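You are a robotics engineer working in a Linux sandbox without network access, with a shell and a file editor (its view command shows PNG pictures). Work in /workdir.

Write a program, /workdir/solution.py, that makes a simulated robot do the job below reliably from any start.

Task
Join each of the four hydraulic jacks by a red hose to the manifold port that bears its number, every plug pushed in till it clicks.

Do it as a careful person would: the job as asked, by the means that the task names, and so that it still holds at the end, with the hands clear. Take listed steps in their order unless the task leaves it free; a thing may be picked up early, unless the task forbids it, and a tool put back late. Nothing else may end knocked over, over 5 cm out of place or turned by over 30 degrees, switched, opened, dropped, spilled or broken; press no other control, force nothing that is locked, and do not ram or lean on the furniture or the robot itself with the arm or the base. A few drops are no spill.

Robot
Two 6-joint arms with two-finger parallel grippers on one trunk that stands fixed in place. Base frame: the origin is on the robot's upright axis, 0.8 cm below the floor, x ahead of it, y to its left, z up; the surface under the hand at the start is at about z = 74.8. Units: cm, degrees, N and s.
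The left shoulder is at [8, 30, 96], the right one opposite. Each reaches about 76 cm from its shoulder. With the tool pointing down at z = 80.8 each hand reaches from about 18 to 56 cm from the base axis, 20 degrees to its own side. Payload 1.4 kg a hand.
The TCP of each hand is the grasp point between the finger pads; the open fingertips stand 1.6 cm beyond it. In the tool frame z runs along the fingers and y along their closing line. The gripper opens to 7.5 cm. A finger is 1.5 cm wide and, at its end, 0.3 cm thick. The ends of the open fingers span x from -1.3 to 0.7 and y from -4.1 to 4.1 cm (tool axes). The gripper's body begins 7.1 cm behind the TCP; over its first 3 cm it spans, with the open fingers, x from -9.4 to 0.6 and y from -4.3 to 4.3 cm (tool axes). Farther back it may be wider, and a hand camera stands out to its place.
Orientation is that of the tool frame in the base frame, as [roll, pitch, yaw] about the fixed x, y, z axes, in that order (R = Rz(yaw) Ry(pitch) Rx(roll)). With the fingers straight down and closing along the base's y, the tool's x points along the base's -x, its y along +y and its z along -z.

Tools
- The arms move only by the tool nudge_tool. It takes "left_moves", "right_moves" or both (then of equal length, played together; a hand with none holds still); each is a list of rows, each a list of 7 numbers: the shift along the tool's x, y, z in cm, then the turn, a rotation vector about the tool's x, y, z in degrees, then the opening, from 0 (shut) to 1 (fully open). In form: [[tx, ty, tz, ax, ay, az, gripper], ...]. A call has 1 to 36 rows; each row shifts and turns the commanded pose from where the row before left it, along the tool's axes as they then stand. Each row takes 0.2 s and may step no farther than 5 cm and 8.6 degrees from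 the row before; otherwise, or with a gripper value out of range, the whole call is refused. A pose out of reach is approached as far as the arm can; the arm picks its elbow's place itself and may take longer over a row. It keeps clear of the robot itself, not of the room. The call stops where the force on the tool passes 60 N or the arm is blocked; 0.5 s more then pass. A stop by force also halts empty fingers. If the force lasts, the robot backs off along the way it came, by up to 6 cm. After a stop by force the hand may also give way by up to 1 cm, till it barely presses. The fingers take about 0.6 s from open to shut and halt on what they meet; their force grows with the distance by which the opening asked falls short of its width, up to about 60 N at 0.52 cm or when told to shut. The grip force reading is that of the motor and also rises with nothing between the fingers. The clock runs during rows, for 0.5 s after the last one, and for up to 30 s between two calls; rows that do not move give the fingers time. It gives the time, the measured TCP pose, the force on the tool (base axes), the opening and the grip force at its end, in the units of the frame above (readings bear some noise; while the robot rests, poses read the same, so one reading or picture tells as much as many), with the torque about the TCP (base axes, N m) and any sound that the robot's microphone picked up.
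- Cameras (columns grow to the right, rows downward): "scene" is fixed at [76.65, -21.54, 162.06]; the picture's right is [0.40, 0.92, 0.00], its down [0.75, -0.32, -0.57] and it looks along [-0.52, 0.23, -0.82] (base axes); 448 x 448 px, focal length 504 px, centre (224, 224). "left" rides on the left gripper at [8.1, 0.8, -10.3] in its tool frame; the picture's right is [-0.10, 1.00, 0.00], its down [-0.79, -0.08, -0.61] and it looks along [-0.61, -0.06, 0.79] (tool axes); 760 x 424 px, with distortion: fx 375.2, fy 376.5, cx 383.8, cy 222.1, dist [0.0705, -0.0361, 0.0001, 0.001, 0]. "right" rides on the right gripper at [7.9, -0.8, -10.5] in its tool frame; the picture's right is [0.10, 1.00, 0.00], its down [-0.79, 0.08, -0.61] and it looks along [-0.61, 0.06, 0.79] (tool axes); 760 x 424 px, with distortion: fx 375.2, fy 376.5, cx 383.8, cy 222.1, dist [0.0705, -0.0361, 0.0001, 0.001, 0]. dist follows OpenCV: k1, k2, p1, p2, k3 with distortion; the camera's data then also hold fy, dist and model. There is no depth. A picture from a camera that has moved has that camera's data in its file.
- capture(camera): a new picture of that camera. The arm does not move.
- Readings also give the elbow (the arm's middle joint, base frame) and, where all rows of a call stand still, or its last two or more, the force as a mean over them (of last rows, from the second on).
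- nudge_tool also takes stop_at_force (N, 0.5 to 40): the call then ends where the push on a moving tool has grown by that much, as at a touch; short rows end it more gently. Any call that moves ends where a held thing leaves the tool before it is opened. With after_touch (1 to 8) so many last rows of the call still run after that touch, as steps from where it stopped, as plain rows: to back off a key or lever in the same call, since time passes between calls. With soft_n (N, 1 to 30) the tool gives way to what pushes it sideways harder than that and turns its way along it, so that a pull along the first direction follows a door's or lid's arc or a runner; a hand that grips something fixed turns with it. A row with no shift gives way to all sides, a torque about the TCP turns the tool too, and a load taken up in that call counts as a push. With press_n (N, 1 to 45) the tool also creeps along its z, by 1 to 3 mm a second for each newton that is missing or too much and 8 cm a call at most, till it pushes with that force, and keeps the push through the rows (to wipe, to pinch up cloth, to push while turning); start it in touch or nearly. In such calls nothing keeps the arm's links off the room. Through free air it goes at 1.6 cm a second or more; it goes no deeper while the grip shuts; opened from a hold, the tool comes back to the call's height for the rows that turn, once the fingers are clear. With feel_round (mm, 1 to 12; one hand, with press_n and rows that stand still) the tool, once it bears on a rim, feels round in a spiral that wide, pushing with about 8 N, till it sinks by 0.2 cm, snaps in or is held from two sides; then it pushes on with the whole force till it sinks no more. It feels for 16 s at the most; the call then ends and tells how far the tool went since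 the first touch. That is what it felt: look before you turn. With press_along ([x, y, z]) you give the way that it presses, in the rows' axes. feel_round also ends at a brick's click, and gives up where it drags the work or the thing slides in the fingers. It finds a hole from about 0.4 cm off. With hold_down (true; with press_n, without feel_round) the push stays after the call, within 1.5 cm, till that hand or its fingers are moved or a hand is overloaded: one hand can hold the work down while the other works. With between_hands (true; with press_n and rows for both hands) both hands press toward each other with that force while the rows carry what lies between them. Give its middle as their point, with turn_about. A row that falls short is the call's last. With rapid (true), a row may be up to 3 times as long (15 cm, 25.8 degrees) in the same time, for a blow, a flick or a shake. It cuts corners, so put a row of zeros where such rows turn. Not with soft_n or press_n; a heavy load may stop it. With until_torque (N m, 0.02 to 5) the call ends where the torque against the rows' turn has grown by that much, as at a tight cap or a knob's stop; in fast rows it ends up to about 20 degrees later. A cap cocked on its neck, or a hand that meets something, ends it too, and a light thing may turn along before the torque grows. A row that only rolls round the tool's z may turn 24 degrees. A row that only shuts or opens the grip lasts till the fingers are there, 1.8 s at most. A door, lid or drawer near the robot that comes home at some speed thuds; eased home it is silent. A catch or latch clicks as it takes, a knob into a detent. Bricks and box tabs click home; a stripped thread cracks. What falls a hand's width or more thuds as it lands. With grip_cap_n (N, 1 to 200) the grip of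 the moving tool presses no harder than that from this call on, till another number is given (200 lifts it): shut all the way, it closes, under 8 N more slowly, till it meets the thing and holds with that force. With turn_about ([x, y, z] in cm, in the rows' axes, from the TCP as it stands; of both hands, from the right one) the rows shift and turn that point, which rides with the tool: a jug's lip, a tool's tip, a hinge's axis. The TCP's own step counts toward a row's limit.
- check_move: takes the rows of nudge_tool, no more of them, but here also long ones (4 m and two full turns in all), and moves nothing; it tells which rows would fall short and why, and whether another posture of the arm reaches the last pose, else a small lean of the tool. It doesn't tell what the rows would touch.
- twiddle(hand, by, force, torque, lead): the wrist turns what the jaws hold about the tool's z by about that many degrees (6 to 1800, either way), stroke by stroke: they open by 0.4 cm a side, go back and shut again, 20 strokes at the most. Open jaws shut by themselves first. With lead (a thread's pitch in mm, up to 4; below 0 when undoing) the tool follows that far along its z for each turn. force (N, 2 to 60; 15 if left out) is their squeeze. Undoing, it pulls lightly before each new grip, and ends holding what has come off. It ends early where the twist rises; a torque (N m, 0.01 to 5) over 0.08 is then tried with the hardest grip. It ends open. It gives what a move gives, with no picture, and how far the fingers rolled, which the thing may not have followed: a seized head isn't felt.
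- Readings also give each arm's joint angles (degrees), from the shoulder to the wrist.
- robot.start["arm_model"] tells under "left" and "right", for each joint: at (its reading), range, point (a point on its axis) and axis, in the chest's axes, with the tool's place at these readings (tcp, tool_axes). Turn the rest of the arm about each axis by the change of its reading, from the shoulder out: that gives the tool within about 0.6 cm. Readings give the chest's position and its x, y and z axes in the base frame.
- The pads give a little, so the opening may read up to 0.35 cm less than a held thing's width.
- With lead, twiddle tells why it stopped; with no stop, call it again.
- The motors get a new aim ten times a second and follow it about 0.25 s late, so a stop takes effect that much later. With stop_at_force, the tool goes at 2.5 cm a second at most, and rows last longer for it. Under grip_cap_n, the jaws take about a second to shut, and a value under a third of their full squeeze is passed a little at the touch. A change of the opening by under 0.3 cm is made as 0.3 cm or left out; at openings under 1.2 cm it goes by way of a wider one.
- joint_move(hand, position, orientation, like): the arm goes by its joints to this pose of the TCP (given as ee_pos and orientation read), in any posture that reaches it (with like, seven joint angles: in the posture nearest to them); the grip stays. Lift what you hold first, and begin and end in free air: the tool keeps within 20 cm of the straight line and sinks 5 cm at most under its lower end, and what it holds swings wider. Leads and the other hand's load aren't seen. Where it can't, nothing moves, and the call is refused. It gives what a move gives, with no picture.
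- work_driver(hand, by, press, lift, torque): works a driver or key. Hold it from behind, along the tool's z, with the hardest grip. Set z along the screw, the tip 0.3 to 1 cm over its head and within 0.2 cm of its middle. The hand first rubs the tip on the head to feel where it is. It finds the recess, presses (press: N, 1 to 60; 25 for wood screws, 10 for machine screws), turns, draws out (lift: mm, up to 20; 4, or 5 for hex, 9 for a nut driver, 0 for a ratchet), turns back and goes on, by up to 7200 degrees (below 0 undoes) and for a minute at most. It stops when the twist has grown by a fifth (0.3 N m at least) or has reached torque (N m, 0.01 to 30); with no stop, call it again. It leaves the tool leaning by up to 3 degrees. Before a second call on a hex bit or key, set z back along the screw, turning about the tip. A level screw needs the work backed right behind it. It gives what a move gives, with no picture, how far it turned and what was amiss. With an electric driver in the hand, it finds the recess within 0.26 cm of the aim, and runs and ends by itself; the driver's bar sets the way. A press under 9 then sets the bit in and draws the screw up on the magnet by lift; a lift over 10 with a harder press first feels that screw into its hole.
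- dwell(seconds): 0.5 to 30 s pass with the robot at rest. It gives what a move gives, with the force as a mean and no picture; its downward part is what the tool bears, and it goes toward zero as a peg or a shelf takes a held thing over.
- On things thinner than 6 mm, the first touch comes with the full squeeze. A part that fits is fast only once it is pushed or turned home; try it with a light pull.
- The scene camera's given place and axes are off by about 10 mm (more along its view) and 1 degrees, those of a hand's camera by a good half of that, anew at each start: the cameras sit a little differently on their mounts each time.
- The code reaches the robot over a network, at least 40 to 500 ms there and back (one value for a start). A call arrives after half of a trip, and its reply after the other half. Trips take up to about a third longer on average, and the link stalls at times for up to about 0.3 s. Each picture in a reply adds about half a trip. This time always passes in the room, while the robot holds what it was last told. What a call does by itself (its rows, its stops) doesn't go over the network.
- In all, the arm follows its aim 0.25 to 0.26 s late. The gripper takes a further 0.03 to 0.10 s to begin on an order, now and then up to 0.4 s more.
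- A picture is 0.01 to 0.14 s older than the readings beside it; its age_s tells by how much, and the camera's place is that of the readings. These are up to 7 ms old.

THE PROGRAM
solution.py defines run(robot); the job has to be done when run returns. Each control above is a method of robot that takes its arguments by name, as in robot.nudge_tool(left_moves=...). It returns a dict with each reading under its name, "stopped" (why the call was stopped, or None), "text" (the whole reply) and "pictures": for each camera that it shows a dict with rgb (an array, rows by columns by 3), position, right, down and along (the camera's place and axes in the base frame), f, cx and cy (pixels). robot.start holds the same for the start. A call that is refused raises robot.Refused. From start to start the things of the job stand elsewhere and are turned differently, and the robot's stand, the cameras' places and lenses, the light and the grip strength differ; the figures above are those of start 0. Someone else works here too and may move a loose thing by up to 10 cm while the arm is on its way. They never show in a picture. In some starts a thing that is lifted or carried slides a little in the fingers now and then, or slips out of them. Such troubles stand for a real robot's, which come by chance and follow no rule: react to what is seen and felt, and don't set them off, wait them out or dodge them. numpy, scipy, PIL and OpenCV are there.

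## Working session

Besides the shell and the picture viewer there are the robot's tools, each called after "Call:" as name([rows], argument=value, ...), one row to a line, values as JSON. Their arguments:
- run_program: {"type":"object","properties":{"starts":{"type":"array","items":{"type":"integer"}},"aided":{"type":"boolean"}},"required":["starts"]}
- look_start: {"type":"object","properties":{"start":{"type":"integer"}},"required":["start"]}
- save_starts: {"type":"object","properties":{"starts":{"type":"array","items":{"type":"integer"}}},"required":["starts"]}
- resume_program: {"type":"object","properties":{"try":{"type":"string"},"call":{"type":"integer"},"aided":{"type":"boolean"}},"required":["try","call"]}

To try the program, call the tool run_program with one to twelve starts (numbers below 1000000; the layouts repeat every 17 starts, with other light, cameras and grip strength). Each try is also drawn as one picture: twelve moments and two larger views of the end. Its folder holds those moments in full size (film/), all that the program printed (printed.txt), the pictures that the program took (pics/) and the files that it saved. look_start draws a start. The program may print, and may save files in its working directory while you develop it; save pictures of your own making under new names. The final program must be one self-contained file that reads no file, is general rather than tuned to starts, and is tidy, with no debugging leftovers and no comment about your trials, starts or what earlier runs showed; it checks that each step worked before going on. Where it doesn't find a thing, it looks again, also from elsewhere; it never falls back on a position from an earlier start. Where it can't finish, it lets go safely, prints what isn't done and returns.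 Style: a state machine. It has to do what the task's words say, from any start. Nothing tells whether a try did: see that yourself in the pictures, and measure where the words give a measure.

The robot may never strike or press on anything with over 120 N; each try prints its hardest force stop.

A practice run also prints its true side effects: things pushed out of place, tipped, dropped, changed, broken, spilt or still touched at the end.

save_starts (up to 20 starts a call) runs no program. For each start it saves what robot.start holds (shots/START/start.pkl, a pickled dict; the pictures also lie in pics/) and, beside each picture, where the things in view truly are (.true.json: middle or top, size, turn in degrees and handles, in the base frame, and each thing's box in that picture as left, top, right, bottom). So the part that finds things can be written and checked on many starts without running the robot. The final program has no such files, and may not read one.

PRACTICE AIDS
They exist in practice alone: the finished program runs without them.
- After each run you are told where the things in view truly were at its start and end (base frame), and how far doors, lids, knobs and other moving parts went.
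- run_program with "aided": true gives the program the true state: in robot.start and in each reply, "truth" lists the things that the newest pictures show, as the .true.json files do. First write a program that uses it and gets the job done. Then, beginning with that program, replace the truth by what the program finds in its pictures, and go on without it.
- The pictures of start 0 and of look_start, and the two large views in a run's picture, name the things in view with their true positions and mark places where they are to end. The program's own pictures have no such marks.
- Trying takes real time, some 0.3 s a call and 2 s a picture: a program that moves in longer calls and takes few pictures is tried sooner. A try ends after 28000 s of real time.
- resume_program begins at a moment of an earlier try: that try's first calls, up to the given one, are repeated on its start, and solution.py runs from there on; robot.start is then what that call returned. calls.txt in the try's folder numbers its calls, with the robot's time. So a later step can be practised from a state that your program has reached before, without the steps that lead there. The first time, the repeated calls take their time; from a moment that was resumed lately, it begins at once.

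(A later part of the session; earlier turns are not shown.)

Call:
run_program(starts=[306,307,308,309,310,311,312,313,314,315,316,317])

```text
start 306: the program ran to its end; ended at 629 s after 508 calls; force stops 0; side effects: none; picture: runs/036_start306/film.png
truly, at the start (base frame, cm): red hydraulic hose middle [30.1, 24.3, 75.4]; hose plug middle [41.9, 24.1, 75.8], turned -74.0 degrees; hose plug middle [40.6, 29.7, 75.8], turned -81.0 degrees; red hydraulic hose middle [34.3, 7.8, 75.4]; hose plug middle [45.2, 3.1, 75.8], turned -99.0 degrees; hose plug middle [46.2, 10.1, 75.8], turned -92.0 degrees; red hydraulic hose middle [28.6, -2.7, 75.5]; hose plug middle [39.4, -0.7, 75.9], turned 109.0 degrees; hose plug middle [39.7, -4.6, 75.8], turned 73.0 degrees; red hydraulic hose middle [27.8, -16.4, 76.9]; hose plug middle [38.1, -15.6, 75.8], turned 106.0 degrees; hose plug middle [37.3, -22.9, 75.8], turned 66.0 degrees; top plate middle [40.5, 41.0, 75.9], turned -88.0 degrees; gear wheel middle [24.8, 46.0, 75.5], turned -68.0 degrees; candle holder middle [33.5, 56.3, 76.0], turned -88.0 degrees
truly, at the end (base frame, cm): red hydraulic hose middle [37.5, 14.6, 78.6]; hose plug middle [48.0, 3.6, 79.6], turned -89.0 degrees; hose plug middle [47.3, 26.2, 79.6], turned -87.0 degrees; red hydraulic hose middle [36.4, 12.2, 77.9]; hose plug middle [47.8, 8.1, 79.6], turned -88.0 degrees; hose plug middle [47.6, 17.2, 79.6], turned -88.0 degrees; red hydraulic hose middle [37.1, -10.6, 78.6]; hose plug middle [48.6, -14.8, 79.6], turned 93.0 degrees; hose plug middle [48.3, -5.7, 79.6], turned 92.0 degrees; red hydraulic hose middle [38.7, -12.7, 80.1]; hose plug middle [48.9, -23.7, 79.6], turned 90.0 degrees; hose plug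 middle [48.1, -1.2, 79.6], turned 94.0 degrees; gear wheel middle [24.8, 46.0, 75.5], turned -68.0 degrees; top plate middle [40.5, 41.0, 75.9], turned -88.0 degrees
All four jacks are joined to their ports.

start 307: the program ran to its end; ended at 836 s after 561 calls; force stops 0; side effects: none; picture: runs/036_start307/film.png
truly, at the start (base frame, cm): red hydraulic hose middle [25.4, 26.1, 77.0]; hose plug middle [36.9, 27.2, 76.1], turned -59.0 degrees; hose plug middle [35.9, 30.9, 75.8], turned -76.0 degrees; red hydraulic hose middle [34.3, 19.6, 75.9]; hose plug middle [45.7, 15.7, 75.8], turned -95.0 degrees; hose plug middle [43.4, 18.3, 76.2], turned -118.0 degrees; red hydraulic hose middle [37.3, -0.9, 75.4]; hose plug middle [46.5, 6.2, 75.8], turned -69.0 degrees; hose plug middle [49.2, 0.8, 75.8], turned -68.0 degrees; red hydraulic hose middle [35.8, -25.5, 75.4]; hose plug middle [44.5, -17.3, 75.8], turned -61.0 degrees; hose plug middle [47.4, -22.6, 75.8], turned -61.0 degrees; top plate middle [40.6, 41.6, 76.0], turned -83.0 degrees; gear wheel middle [24.6, 45.2, 75.6], turned -63.0 degrees; candle holder middle [32.3, 56.2, 76.1], turned -83.0 degrees; knurled nut middle [21.4, 60.9, 75.7], turned -83.0 degrees
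truly, at the end (base frame, cm): red hydraulic hose middle [39.9, 14.9, 78.6]; hose plug middle [51.2, 4.9, 79.7], turned -85.0 degrees; hose plug middle [48.6, 27.4, 79.7], turned -82.0 degrees; red hydraulic hose middle [39.6, 13.5, 77.7]; hose plug middle [50.8, 9.5, 79.7], turned -83.0 degrees; hose plug middle [49.6, 18.5, 79.7], turned -83.0 degrees; red hydraulic hose middle [41.8, -10.1, 78.0]; hose plug middle [52.5, -4.3, 79.6], turned -83.0 degrees; hose plug middle [53.6, -13.3, 79.7], turned -83.0 degrees; red hydraulic hose middle [43.3, -12.2, 78.7]; hose plug middle [51.9, 0.3, 79.7], turned -82.0 degrees; hose plug middle [54.6, -22.2, 79.7], turned -84.0 degrees; filter candle middle [29.9, 53.1, 82.0], turned -83.0 degrees; gear wheel middle [24.6, 45.2, 75.6], turned -63.0 degrees; top plate middle [40.6, 41.6, 76.0], turned -83.0 degrees; candle holder middle [32.3, 56.2, 76.1], turned -83.0 degrees
All four jacks are joined to their ports.

start 308: the program ran to its end; ended at 664 s after 515 calls; force stops 0; side effects: none; picture: runs/036_start308/film.png
truly, at the start (base frame, cm): red hydraulic hose middle [35.2, 20.2, 74.7]; hose plug middle [46.4, 16.2, 75.2], turned -95.0 degrees; hose plug middle [47.0, 22.1, 75.2], turned -95.0 degrees; red hydraulic hose middle [30.8, -5.3, 74.7]; hose plug middle [42.7, -4.9, 75.2], turned -73.0 degrees; hose plug middle [40.9, 0.8, 75.2], turned -73.0 degrees; red hydraulic hose middle [30.9, -14.6, 74.7]; hose plug middle [43.1, -10.5, 75.2], turned -86.0 degrees; hose plug middle [40.8, -22.7, 75.2], turned -114.0 degrees; red hydraulic hose middle [31.3, -29.1, 74.7]; hose plug middle [41.9, -34.1, 75.2], turned -129.0 degrees; hose plug middle [39.7, -36.6, 75.2],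 turned -116.0 degrees; top plate middle [46.9, 34.9, 75.3], turned -97.0 degrees; gear wheel middle [32.1, 42.2, 74.9], turned -77.0 degrees
truly, at the end (base frame, cm): red hydraulic hose middle [40.0, 9.3, 77.7]; hose plug middle [48.7, -3.2, 79.0], turned -98.0 degrees; hose plug middle [51.3, 19.2, 79.0], turned -95.0 degrees; red hydraulic hose middle [38.5, 7.0, 77.3]; hose plug middle [49.2, 1.3, 79.0], turned -97.0 degrees; hose plug middle [50.2, 10.4, 79.0], turned -98.0 degrees; red hydraulic hose middle [35.8, -15.6, 77.3]; hose plug middle [47.4, -12.4, 78.9], turned -97.0 degrees; hose plug middle [46.5, -21.4, 79.0], turned -97.0 degrees; red hydraulic hose middle [36.8, -17.9, 78.1]; hose plug middle [48.1, -7.9, 79.0], turned -96.0 degrees; hose plug middle [45.5, -30.3, 79.0], turned -98.0 degrees; top plate middle [46.9, 34.9, 75.3], turned -97.0 degrees
All four jacks are joined to their ports.

start 309: the program ran to its end; ended at 679 s after 527 calls; force stops 0; side effects: none; picture: runs/036_start309/film.png
truly, at the start (base frame, cm): red hydraulic hose middle [27.9, 25.1, 75.5]; hose plug middle [38.6, 19.9, 75.9], turned -102.0 degrees; hose plug middle [39.8, 25.8, 75.9], turned -102.0 degrees; red hydraulic hose middle [28.4, 4.1, 75.5]; hose plug middle [34.1, -6.1, 75.9], turned -134.0 degrees; hose plug middle [38.7, -2.1, 75.9], turned -137.0 degrees; red hydraulic hose middle [37.0, -14.4, 75.5]; hose plug middle [49.2, -11.4, 75.9], turned -99.0 degrees; hose plug middle [47.2, -21.0, 75.9], turned -93.0 degrees; red hydraulic hose middle [37.7, -31.9, 75.5]; hose plug middle [48.5, -27.1, 75.9], turned -81.0 degrees; hose plug middle [49.5, -33.0, 75.9], turned -81.0 degrees; top plate middle [39.1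, 36.9, 76.1], turned -83.0 degrees; gear wheel middle [23.0, 40.3, 75.7], turned -63.0 degrees
truly, at the end (base frame, cm): red hydraulic hose middle [38.8, 10.4, 78.5]; hose plug middle [50.2, 0.4, 79.8], turned -84.0 degrees; hose plug middle [47.3, 22.8, 79.8], turned -82.0 degrees; red hydraulic hose middle [37.9, 7.8, 78.3]; hose plug middle [49.7, 4.9, 79.8], turned -83.0 degrees; hose plug middle [48.5, 13.9, 79.8], turned -83.0 degrees; red hydraulic hose middle [40.9, -14.5, 78.0]; hose plug middle [51.4, -8.8, 79.8], turned -83.0 degrees; hose plug middle [52.6, -17.8, 79.8], turned -83.0 degrees; red hydraulic hose middle [42.3, -17.0, 78.8]; hose plug middle [50.7, -4.3, 79.8], turned -81.0 degrees; hose plug middle [53.7, -26.7, 79.8], turned -84.0 degrees; gear wheel middle [23.0, 40.3, 75.7], turned -63.0 degrees; top plate middle [39.1, 36.9, 76.1], turned -83.0 degrees
All four jacks are joined to their ports.

start 310: the program ran to its end; ended at 519 s after 408 calls; force stops 0; side effects: none; picture: runs/036_start310/film.png
truly, at the start (base frame, cm): red hydraulic hose middle [28.1, 19.5, 74.1]; hose plug middle [39.9, 18.8, 74.6], turned -79.0 degrees; hose plug middle [38.8, 24.6, 74.6], turned -79.0 degrees; red hydraulic hose middle [27.5, 9.9, 74.1]; hose plug middle [38.9, 6.3, 74.6], turned -93.0 degrees; hose plug middle [39.2, 12.3, 74.6], turned -93.0 degrees; red hydraulic hose middle [30.3, -3.4, 74.1]; hose plug middle [42.2, -4.2, 74.6], turned -109.0 degrees; hose plug middle [40.2, -9.9, 74.6], turned -109.0 degrees; red hydraulic hose middle [28.6, -14.1, 74.1]; hose plug middle [40.0, -21.2, 74.6], turned -140.0 degrees; hose plug middle [26.4, -27.2, 74.6], turned -172.0 degrees; filter candle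 middle [33.9, 54.7, 80.8], turned -92.0 degrees; filter candle middle [34.1, 60.3, 80.8], turned -92.0 degrees; filter candle middle [39.5, 54.5, 80.8], turned -92.0 degrees; gear wheel middle [27.4, 47.7, 74.3], turned -72.0 degrees
truly, at the end (base frame, cm): red hydraulic hose middle [37.9, 15.5, 77.5]; hose plug middle [47.6, 3.8, 78.4], turned -93.0 degrees; hose plug middle [48.4, 26.4, 78.4], turned -91.0 degrees; red hydraulic hose middle [36.7, 13.3, 76.7]; hose plug middle [47.8, 8.4, 78.4], turned -92.0 degrees; hose plug middle [48.1, 17.5, 78.4], turned -92.0 degrees; red hydraulic hose middle [35.9, -9.6, 76.7]; hose plug middle [47.3, -5.4, 78.4], turned -92.0 degrees; hose plug middle [47.0, -14.5, 78.4], turned -92.0 degrees; red hydraulic hose middle [37.0, -11.9, 77.5]; hose plug middle [47.5, -0.9, 78.4], turned -90.0 degrees; hose plug middle [46.6, -23.5, 78.4], turned -93.0 degrees; top plate middle [42.7, 41.7, 74.7], turned -92.0 degrees
All four jacks are joined to their ports.

start 311: the program ran to its end; ended at 645 s after 440 calls; force stops 0; side effects: none; picture: runs/036_start311/film.png
truly, at the start (base frame, cm): red hydraulic hose middle [27.2, 21.1, 75.5]; hose plug middle [32.0, 10.0, 75.9], turned -137.0 degrees; hose plug middle [38.9, 16.4, 75.9], turned -128.0 degrees; red hydraulic hose middle [33.0, 9.6, 75.5]; hose plug middle [44.5, 6.6, 75.9], turned -90.0 degrees; hose plug middle [44.5, 12.6, 75.9], turned -90.0 degrees; red hydraulic hose middle [29.7, -11.3, 75.5]; hose plug middle [42.6, -10.3, 75.9], turned -102.0 degrees; hose plug middle [37.7, -21.1, 75.9], turned -123.0 degrees; red hydraulic hose middle [28.6, -33.6, 75.5]; hose plug middle [37.5, -24.8, 75.9], turned -63.0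 degrees; hose plug middle [41.2, -34.6, 75.9], turned -77.0 degrees; top plate middle [43.5, 34.5, 76.0], turned -91.0 degrees; filter candle middle [40.0, 47.3, 82.1], turned -91.0 degrees; filter candle middle [34.4, 47.4, 82.1], turned -91.0 degrees; gear wheel middle [28.1, 40.3, 75.6], turned -71.0 degrees
truly, at the end (base frame, cm): red hydraulic hose middle [39.1, 8.3, 78.7]; hose plug middle [49.0, -3.3, 79.7], turned -93.0 degrees; hose plug middle [49.4, 19.3, 79.7], turned -90.0 degrees; red hydraulic hose middle [37.9, 6.0, 77.9]; hose plug middle [49.1, 1.3, 79.7], turned -91.0 degrees; hose plug middle [49.2, 10.4, 79.8], turned -91.0 degrees; red hydraulic hose middle [37.4, -17.0, 78.0]; hose plug middle [48.6, -12.6, 79.7], turned -91.0 degrees; hose plug middle [48.6, -21.6, 79.7], turned -91.0 degrees; red hydraulic hose middle [38.6, -19.1, 78.8]; hose plug middle [48.9, -8.0, 79.7], turned -90.0 degrees; hose plug middle [48.4, -30.6, 79.7], turned -93.0 degrees; gear wheel middle [28.1, 40.3, 75.6], turned -71.0 degrees; top plate middle [43.5, 34.5, 76.0], turned -91.0 degrees
All four jacks are joined to their ports.

start 312: the program ran to its end; ended at 676 s after 503 calls; force stops 0; side effects: none; picture: runs/036_start312/film.png
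truly, at the start (base frame, cm): red hydraulic hose middle [29.9, 27.3, 74.4]; hose plug middle [41.6, 32.1, 74.8], turned -53.0 degrees; hose plug middle [33.0, 39.7, 74.8], turned -29.0 degrees; red hydraulic hose middle [27.5, 9.0, 74.5]; hose plug middle [36.4, 14.8, 74.9], turned -22.0 degrees; hose plug middle [35.4, 17.4, 74.8], turned -57.0 degrees; red hydraulic hose middle [27.8, 1.7, 74.8]; hose plug middle [39.2, 1.1, 74.8], turned -107.0 degrees; hose plug middle [38.9, -1.4, 74.8], turned -93.0 degrees; red hydraulic hose middle [31.5, -12.2, 74.4]; hose plug middle [43.4, -11.7, 74.8], turned -102.0 degrees; hose plug middle [42.1, -17.5, 74.8], turned -102.0 degrees; top plate middle [39.5, 51.3, 74.9], turned -88.0 degrees; gear wheel middle [23.8, 56.4, 74.5], turned -68.0 degrees; filter candle middle [29.8, 63.7, 81.0], turned -88.0 degrees; filter candle middle [35.4, 63.9, 81.0], turned -88.0 degrees
truly, at the end (base frame, cm): red hydraulic hose middle [36.4, 24.9, 77.6]; hose plug middle [46.9, 13.9, 78.6], turned -90.0 degrees; hose plug middle [46.1, 36.5, 78.6], turned -87.0 degrees; red hydraulic hose middle [35.7, 23.3, 76.9]; hose plug middle [46.8, 18.4, 78.6], turned -88.0 degrees; hose plug middle [46.4, 27.6, 78.7], turned -89.0 degrees; red hydraulic hose middle [36.1, -0.2, 76.9]; hose plug middle [47.2, 4.7, 78.6], turned -88.0 degrees; hose plug middle [47.4, -4.4, 78.7], turned -88.0 degrees; red hydraulic hose middle [37.4, -2.4, 77.6]; hose plug middle [47.1, 9.2, 78.6], turned -88.0 degrees; hose plug middle [47.7, -13.4, 78.6], turned -90.0 degrees; gear wheel middle [23.8, 56.4, 74.5], turned -68.0 degrees; top plate middle [39.5, 51.3, 74.9], turned -88.0 degrees
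All four jacks are joined to their ports.

start 313: the program ran to its end; ended at 691 s after 488 calls; force stops 0; side effects: none; picture: runs/036_start313/film.png
truly, at the start (base frame, cm): red hydraulic hose middle [37.3, 5.0, 76.3]; hose plug middle [46.5, 12.3, 76.0], turned -34.0 degrees; hose plug middle [41.6, 16.4, 75.9], turned -35.0 degrees; red hydraulic hose middle [33.7, 3.9, 75.4]; hose plug middle [43.3, -3.2, 75.9], turned -112.0 degrees; hose plug middle [45.5, 2.4, 75.9], turned -112.0 degrees; red hydraulic hose middle [29.3, -8.9, 75.4]; hose plug middle [40.8, -8.0, 75.9], turned -111.0 degrees; hose plug middle [40.2, -14.6, 75.9], turned -102.0 degrees; red hydraulic hose middle [32.2, -27.8, 75.4]; hose plug middle [44.1, -28.0, 75.9], turned -105.0 degrees; hose plug middle [42.5, -33.8, 75.9], turned -105.0 degrees; top plate middle [46.8, 36.4, 76.0], turned -93.0 degrees; filter candle middle [43.7, 49.2, 82.0], turned -93.0 degrees; candle holder middle [41.1, 52.2, 76.1], turned -93.0 degrees
truly, at the end (base frame, cm): red hydraulic hose middle [41.6, 10.0, 78.6]; hose plug middle [51.1, -1.5, 79.7], turned -94.0 degrees; hose plug middle [52.3, 21.0, 79.7], turned -93.0 degrees; red hydraulic hose middle [40.4, 8.1, 77.8]; hose plug middle [51.4, 3.0, 79.7], turned -93.0 degrees; hose plug middle [51.9, 12.1, 79.7], turned -93.0 degrees; red hydraulic hose middle [39.3, -14.9, 77.8]; hose plug middle [50.7, -10.8, 79.7], turned -93.0 degrees; hose plug middle [50.2, -19.9, 79.7], turned -92.0 degrees; red hydraulic hose middle [40.3, -17.0, 78.8]; hose plug middle [50.9, -6.2, 79.7], turned -93.0 degrees; hose plug middle [49.8, -28.8, 79.7], turned -94.0 degrees; top plate middle [46.8, 36.4, 76.0],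 turned -93.0 degrees
All four jacks are joined to their ports.

start 314: the program ran to its end; ended at 555 s after 474 calls; force stops 0; side effects: none; picture: runs/036_start314/film.png
truly, at the start (base frame, cm): red hydraulic hose middle [29.5, 20.4, 75.4]; hose plug middle [42.1, 23.5, 75.8], turned -60.0 degrees; hose plug middle [33.8, 32.4, 75.8], turned -36.0 degrees; red hydraulic hose middle [31.7, -0.3, 75.4]; hose plug middle [44.0, 0.4, 75.8], turned -69.0 degrees; hose plug middle [40.3, 8.3, 75.8], turned -64.0 degrees; red hydraulic hose middle [32.1, -15.1, 75.4]; hose plug middle [42.0, -9.3, 75.8], turned -75.0 degrees; hose plug middle [43.7, -13.3, 75.8], turned -67.0 degrees; red hydraulic hose middle [29.3, -25.2, 75.4]; hose plug middle [41.0, -24.5, 75.8], turned -102.0 degrees; hose plug middle [40.3, -29.1, 75.8], turned -93.0 degrees; top plate middle [41.3, 43.4, 75.9], turned -88.0 degrees; gear wheel middle [25.7, 48.4, 75.5], turned -68.0 degrees; candle holder middle [34.4, 58.7, 76.0], turned -88.0 degrees
truly, at the end (base frame, cm): red hydraulic hose middle [38.3, 16.9, 78.7]; hose plug middle [48.7, 5.9, 79.6], turned -89.0 degrees; hose plug middle [48.0, 28.5, 79.6], turned -87.0 degrees; red hydraulic hose middle [37.2, 14.6, 78.0]; hose plug middle [48.6, 10.5, 79.6], turned -88.0 degrees; hose plug middle [48.3, 19.6, 79.7], turned -88.0 degrees; red hydraulic hose middle [37.9, -8.2, 78.0]; hose plug middle [49.0, -3.3, 79.6], turned -88.0 degrees; hose plug middle [49.3, -12.4, 79.6], turned -88.0 degrees; red hydraulic hose middle [39.1, -10.3, 78.7]; hose plug middle [48.9, 1.3, 79.6], turned -88.0 degrees; hose plug middle [49.4, -21.3, 79.6], turned -90.0 degrees; gear wheel middle [25.7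, 48.4, 75.5], turned -68.0 degrees; top plate middle [41.3, 43.4, 75.9], turned -88.0 degrees
All four jacks are joined to their ports.

start 315: the program ran to its end; ended at 680 s after 537 calls; force stops 0; side effects: none; picture: runs/036_start315/film.png
truly, at the start (base frame, cm): red hydraulic hose middle [33.0, 36.6, 74.8]; hose plug middle [44.1, 32.3, 75.2], turned -96.0 degrees; hose plug middle [44.8, 38.3, 75.2], turned -96.0 degrees; red hydraulic hose middle [27.2, 19.7, 74.8]; hose plug middle [38.9, 18.0, 75.2], turned -82.0 degrees; hose plug middle [38.4, 22.5, 75.2], turned -94.0 degrees; red hydraulic hose middle [31.3, 7.1, 74.8]; hose plug middle [42.0, 12.9, 75.2], turned -78.0 degrees; hose plug middle [43.3, 3.4, 75.2], turned -92.0 degrees; red hydraulic hose middle [31.7, -4.5, 74.8]; hose plug middle [43.1, -8.9, 75.2], turned -127.0 degrees; hose plug middle [38.3, -14.4, 75.2], turned -129.0 degrees
truly, at the end (base frame, cm): red hydraulic hose middle [38.3, 23.1, 78.1]; hose plug middle [48.0, 11.4, 79.1], turned -93.0 degrees; hose plug middle [48.8, 34.0, 79.1], turned -91.0 degrees; red hydraulic hose middle [37.1, 20.9, 77.3]; hose plug middle [48.2, 16.0, 79.1], turned -92.0 degrees; hose plug middle [48.5, 25.1, 79.1], turned -92.0 degrees; red hydraulic hose middle [36.3, -2.0, 77.4]; hose plug middle [47.7, 2.2, 79.1], turned -92.0 degrees; hose plug middle [47.3, -6.9, 79.1], turned -92.0 degrees; red hydraulic hose middle [37.3, -4.2, 78.2]; hose plug middle [47.8, 6.7, 79.1], turned -91.0 degrees; hose plug middle [47.0, -15.9, 79.1], turned -94.0 degrees; gear wheel middle [27.8, 55.3, 75.0], turned -72.0 degrees; top plate middle [43.1, 49.3, 75.4], turned -92.0 degrees
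All four jacks are joined to their ports.

start 316: the program ran to its end; ended at 569 s after 439 calls; force stops 0; side effects: none; picture: runs/036_start316/film.png
truly, at the start (base frame, cm): red hydraulic hose middle [28.0, 30.4, 74.2]; hose plug middle [39.3, 33.9, 74.7], turned -58.0 degrees; hose plug middle [36.1, 39.0, 74.7], turned -58.0 degrees; red hydraulic hose middle [26.3, 12.0, 74.2]; hose plug middle [37.6, 12.7, 74.7], turned -66.0 degrees; hose plug middle [37.1, 16.5, 74.7], turned -82.0 degrees; red hydraulic hose middle [27.1, 1.9, 74.2]; hose plug middle [36.7, 8.7, 74.7], turned -69.0 degrees; hose plug middle [38.9, 3.1, 74.7], turned -69.0 degrees; red hydraulic hose middle [29.2, -21.2, 74.2]; hose plug middle [32.5, -8.3, 74.7], turned -32.0 degrees; hose plug middle [42.2, -18.9, 74.7], turned -62.0 degrees; top plate middle [35.1, 54.7, 74.8], turned -82.0 degrees; gear wheel middle [19.0, 58.2, 74.4], turned -62.0 degrees; filter candle middle [29.8, 66.8, 80.8], turned -82.0 degrees; filter candle middle [24.2, 66.1, 80.8], turned -82.0 degrees
truly, at the end (base frame, cm): red hydraulic hose middle [34.7, 28.0, 77.6]; hose plug middle [46.2, 18.2, 78.5], turned -83.0 degrees; hose plug middle [43.1, 40.6, 78.5], turned -81.0 degrees; red hydraulic hose middle [33.8, 25.9, 76.8]; hose plug middle [45.5, 22.7, 78.5], turned -82.0 degrees; hose plug middle [44.4, 31.8, 78.5], turned -82.0 degrees; red hydraulic hose middle [36.9, 3.1, 76.8]; hose plug middle [47.5, 9.1, 78.5], turned -82.0 degrees; hose plug middle [48.7, 0.0, 78.5], turned -83.0 degrees; red hydraulic hose middle [38.3, 1.1, 77.6]; hose plug middle [46.9, 13.6, 78.5], turned -82.0 degrees; hose plug middle [49.7, -8.8, 78.5], turned -84.0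 degrees; top plate middle [35.1, 54.7, 74.8], turned -82.0 degrees; gear wheel middle [19.0, 58.2, 74.4], turned -62.0 degrees; filter candle middle [24.2, 66.1, 80.8], turned -82.0 degrees; filter candle middle [29.8, 66.8, 80.8], turned -82.0 degrees
All four jacks are joined to their ports.

start 317: the program ran to its end; ended at 802 s after 568 calls; force stops 0; side effects: none; picture: runs/036_start317/film.png
truly, at the start (base frame, cm): red hydraulic hose middle [28.6, 17.9, 75.4]; hose plug middle [40.5, 17.6, 75.8], turned -77.0 degrees; hose plug middle [39.1, 23.5, 75.8], turned -77.0 degrees; red hydraulic hose middle [27.6, 0.4, 75.4]; hose plug middle [39.1, 3.6, 75.8], turned -60.0 degrees; hose plug middle [36.0, 8.7, 75.8], turned -60.0 degrees; red hydraulic hose middle [37.1, -9.3, 75.4]; hose plug middle [46.7, -0.5, 75.8], turned -68.0 degrees; hose plug middle [49.5, -13.2, 75.8], turned -87.0 degrees; red hydraulic hose middle [26.8, -29.6, 75.4]; hose plug middle [36.5, -22.8, 75.8], turned -70.0 degrees; hose plug middle [38.6, -28.5, 75.8], turned -70.0 degrees; top plate middle [36.9, 37.7, 76.0], turned -80.0 degrees
truly, at the end (base frame, cm): red hydraulic hose middle [37.6, 11.1, 78.7]; hose plug middle [49.5, 1.6, 79.7], turned -80.0 degrees; hose plug middle [45.7, 23.9, 79.6], turned -80.0 degrees; red hydraulic hose middle [36.8, 8.7, 78.0]; hose plug middle [48.7, 6.1, 79.6], turned -81.0 degrees; hose plug middle [47.2, 15.1, 79.7], turned -80.0 degrees; red hydraulic hose middle [40.8, -13.9, 77.9]; hose plug middle [51.1, -7.5, 79.6], turned -81.0 degrees; hose plug middle [52.6, -16.5, 79.7], turned -80.0 degrees; red hydraulic hose middle [42.4, -16.0, 78.6]; hose plug middle [50.3, -3.0, 79.7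], turned -79.0 degrees; hose plug middle [54.2, -25.3, 79.6], turned -81.0 degrees; gear wheel middle [20.7, 40.4, 75.6], turned -60.0 degrees; top plate middle [36.9, 37.7, 76.0], turned -80.0 degrees
All four jacks are joined to their ports.
```

View /workdir/runs/036_start307/film.png

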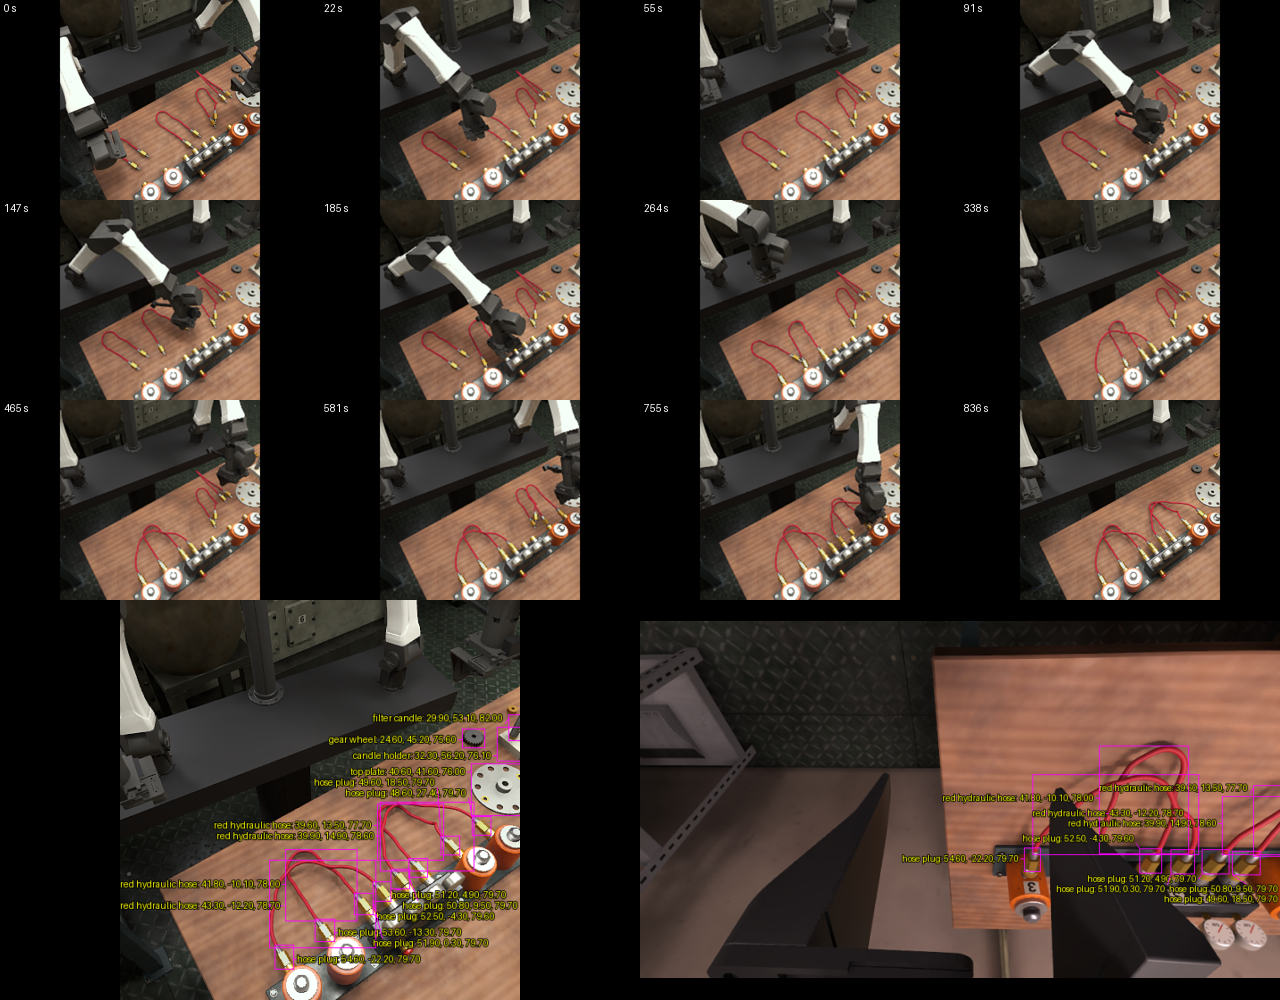

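```bash
cd /workdir; ls runs/036_start307 | head; head -c 900 runs/036_start307/calls.txt; ls runs/036_start307/pics | tail -4
```

```text
calls.txt
film
film.png
pics
printed.txt
solution.py
1 1.9 s nudge_tool
2 3.9 s nudge_tool
3 4.2 s capture
4 6.2 s nudge_tool
5 6.5 s capture
6 8.7 s nudge_tool
7 8.9 s capture
8 11.2 s nudge_tool
9 11.5 s capture
10 13.7 s nudge_tool
11 13.9 s capture
12 16.2 s nudge_tool
13 16.5 s capture
14 18.6 s nudge_tool
15 18.9 s capture
16 21.5 s nudge_tool
17 21.7 s capture
18 23.9 s nudge_tool
19 24.2 s capture
20 27.3 s nudge_tool
21 29.2 s nudge_tool
22 29.5 s capture
23 31.5 s nudge_tool
24 31.8 s capture
25 34.0 s nudge_tool
26 34.3 s capture
27 36.5 s nudge_tool
28 36.8 s capture
29 39.0 s nudge_tool
30 39.3 s capture
31 41.5 s nudge_tool
32 41.9 s capture
33 44.2 s nudge_tool
34 44.5 s capture
35 47.1 s nudge_tool
36 47.4 s capture
37 49.6 s nudge_tool
38 49.9 s capture
39 52.6 s nudge_tool
40 52.9 s capture
41 55.1 s nudge_tool
42 55.4 s capture
43 60.1 s nudge_tool
44 62.1 s nudge_tool
45 62.4 s capture
46 64.8 s nudge_tool
47 65.1 s cap608_right.json
608_right.png
610_right.json
610_right.png
```

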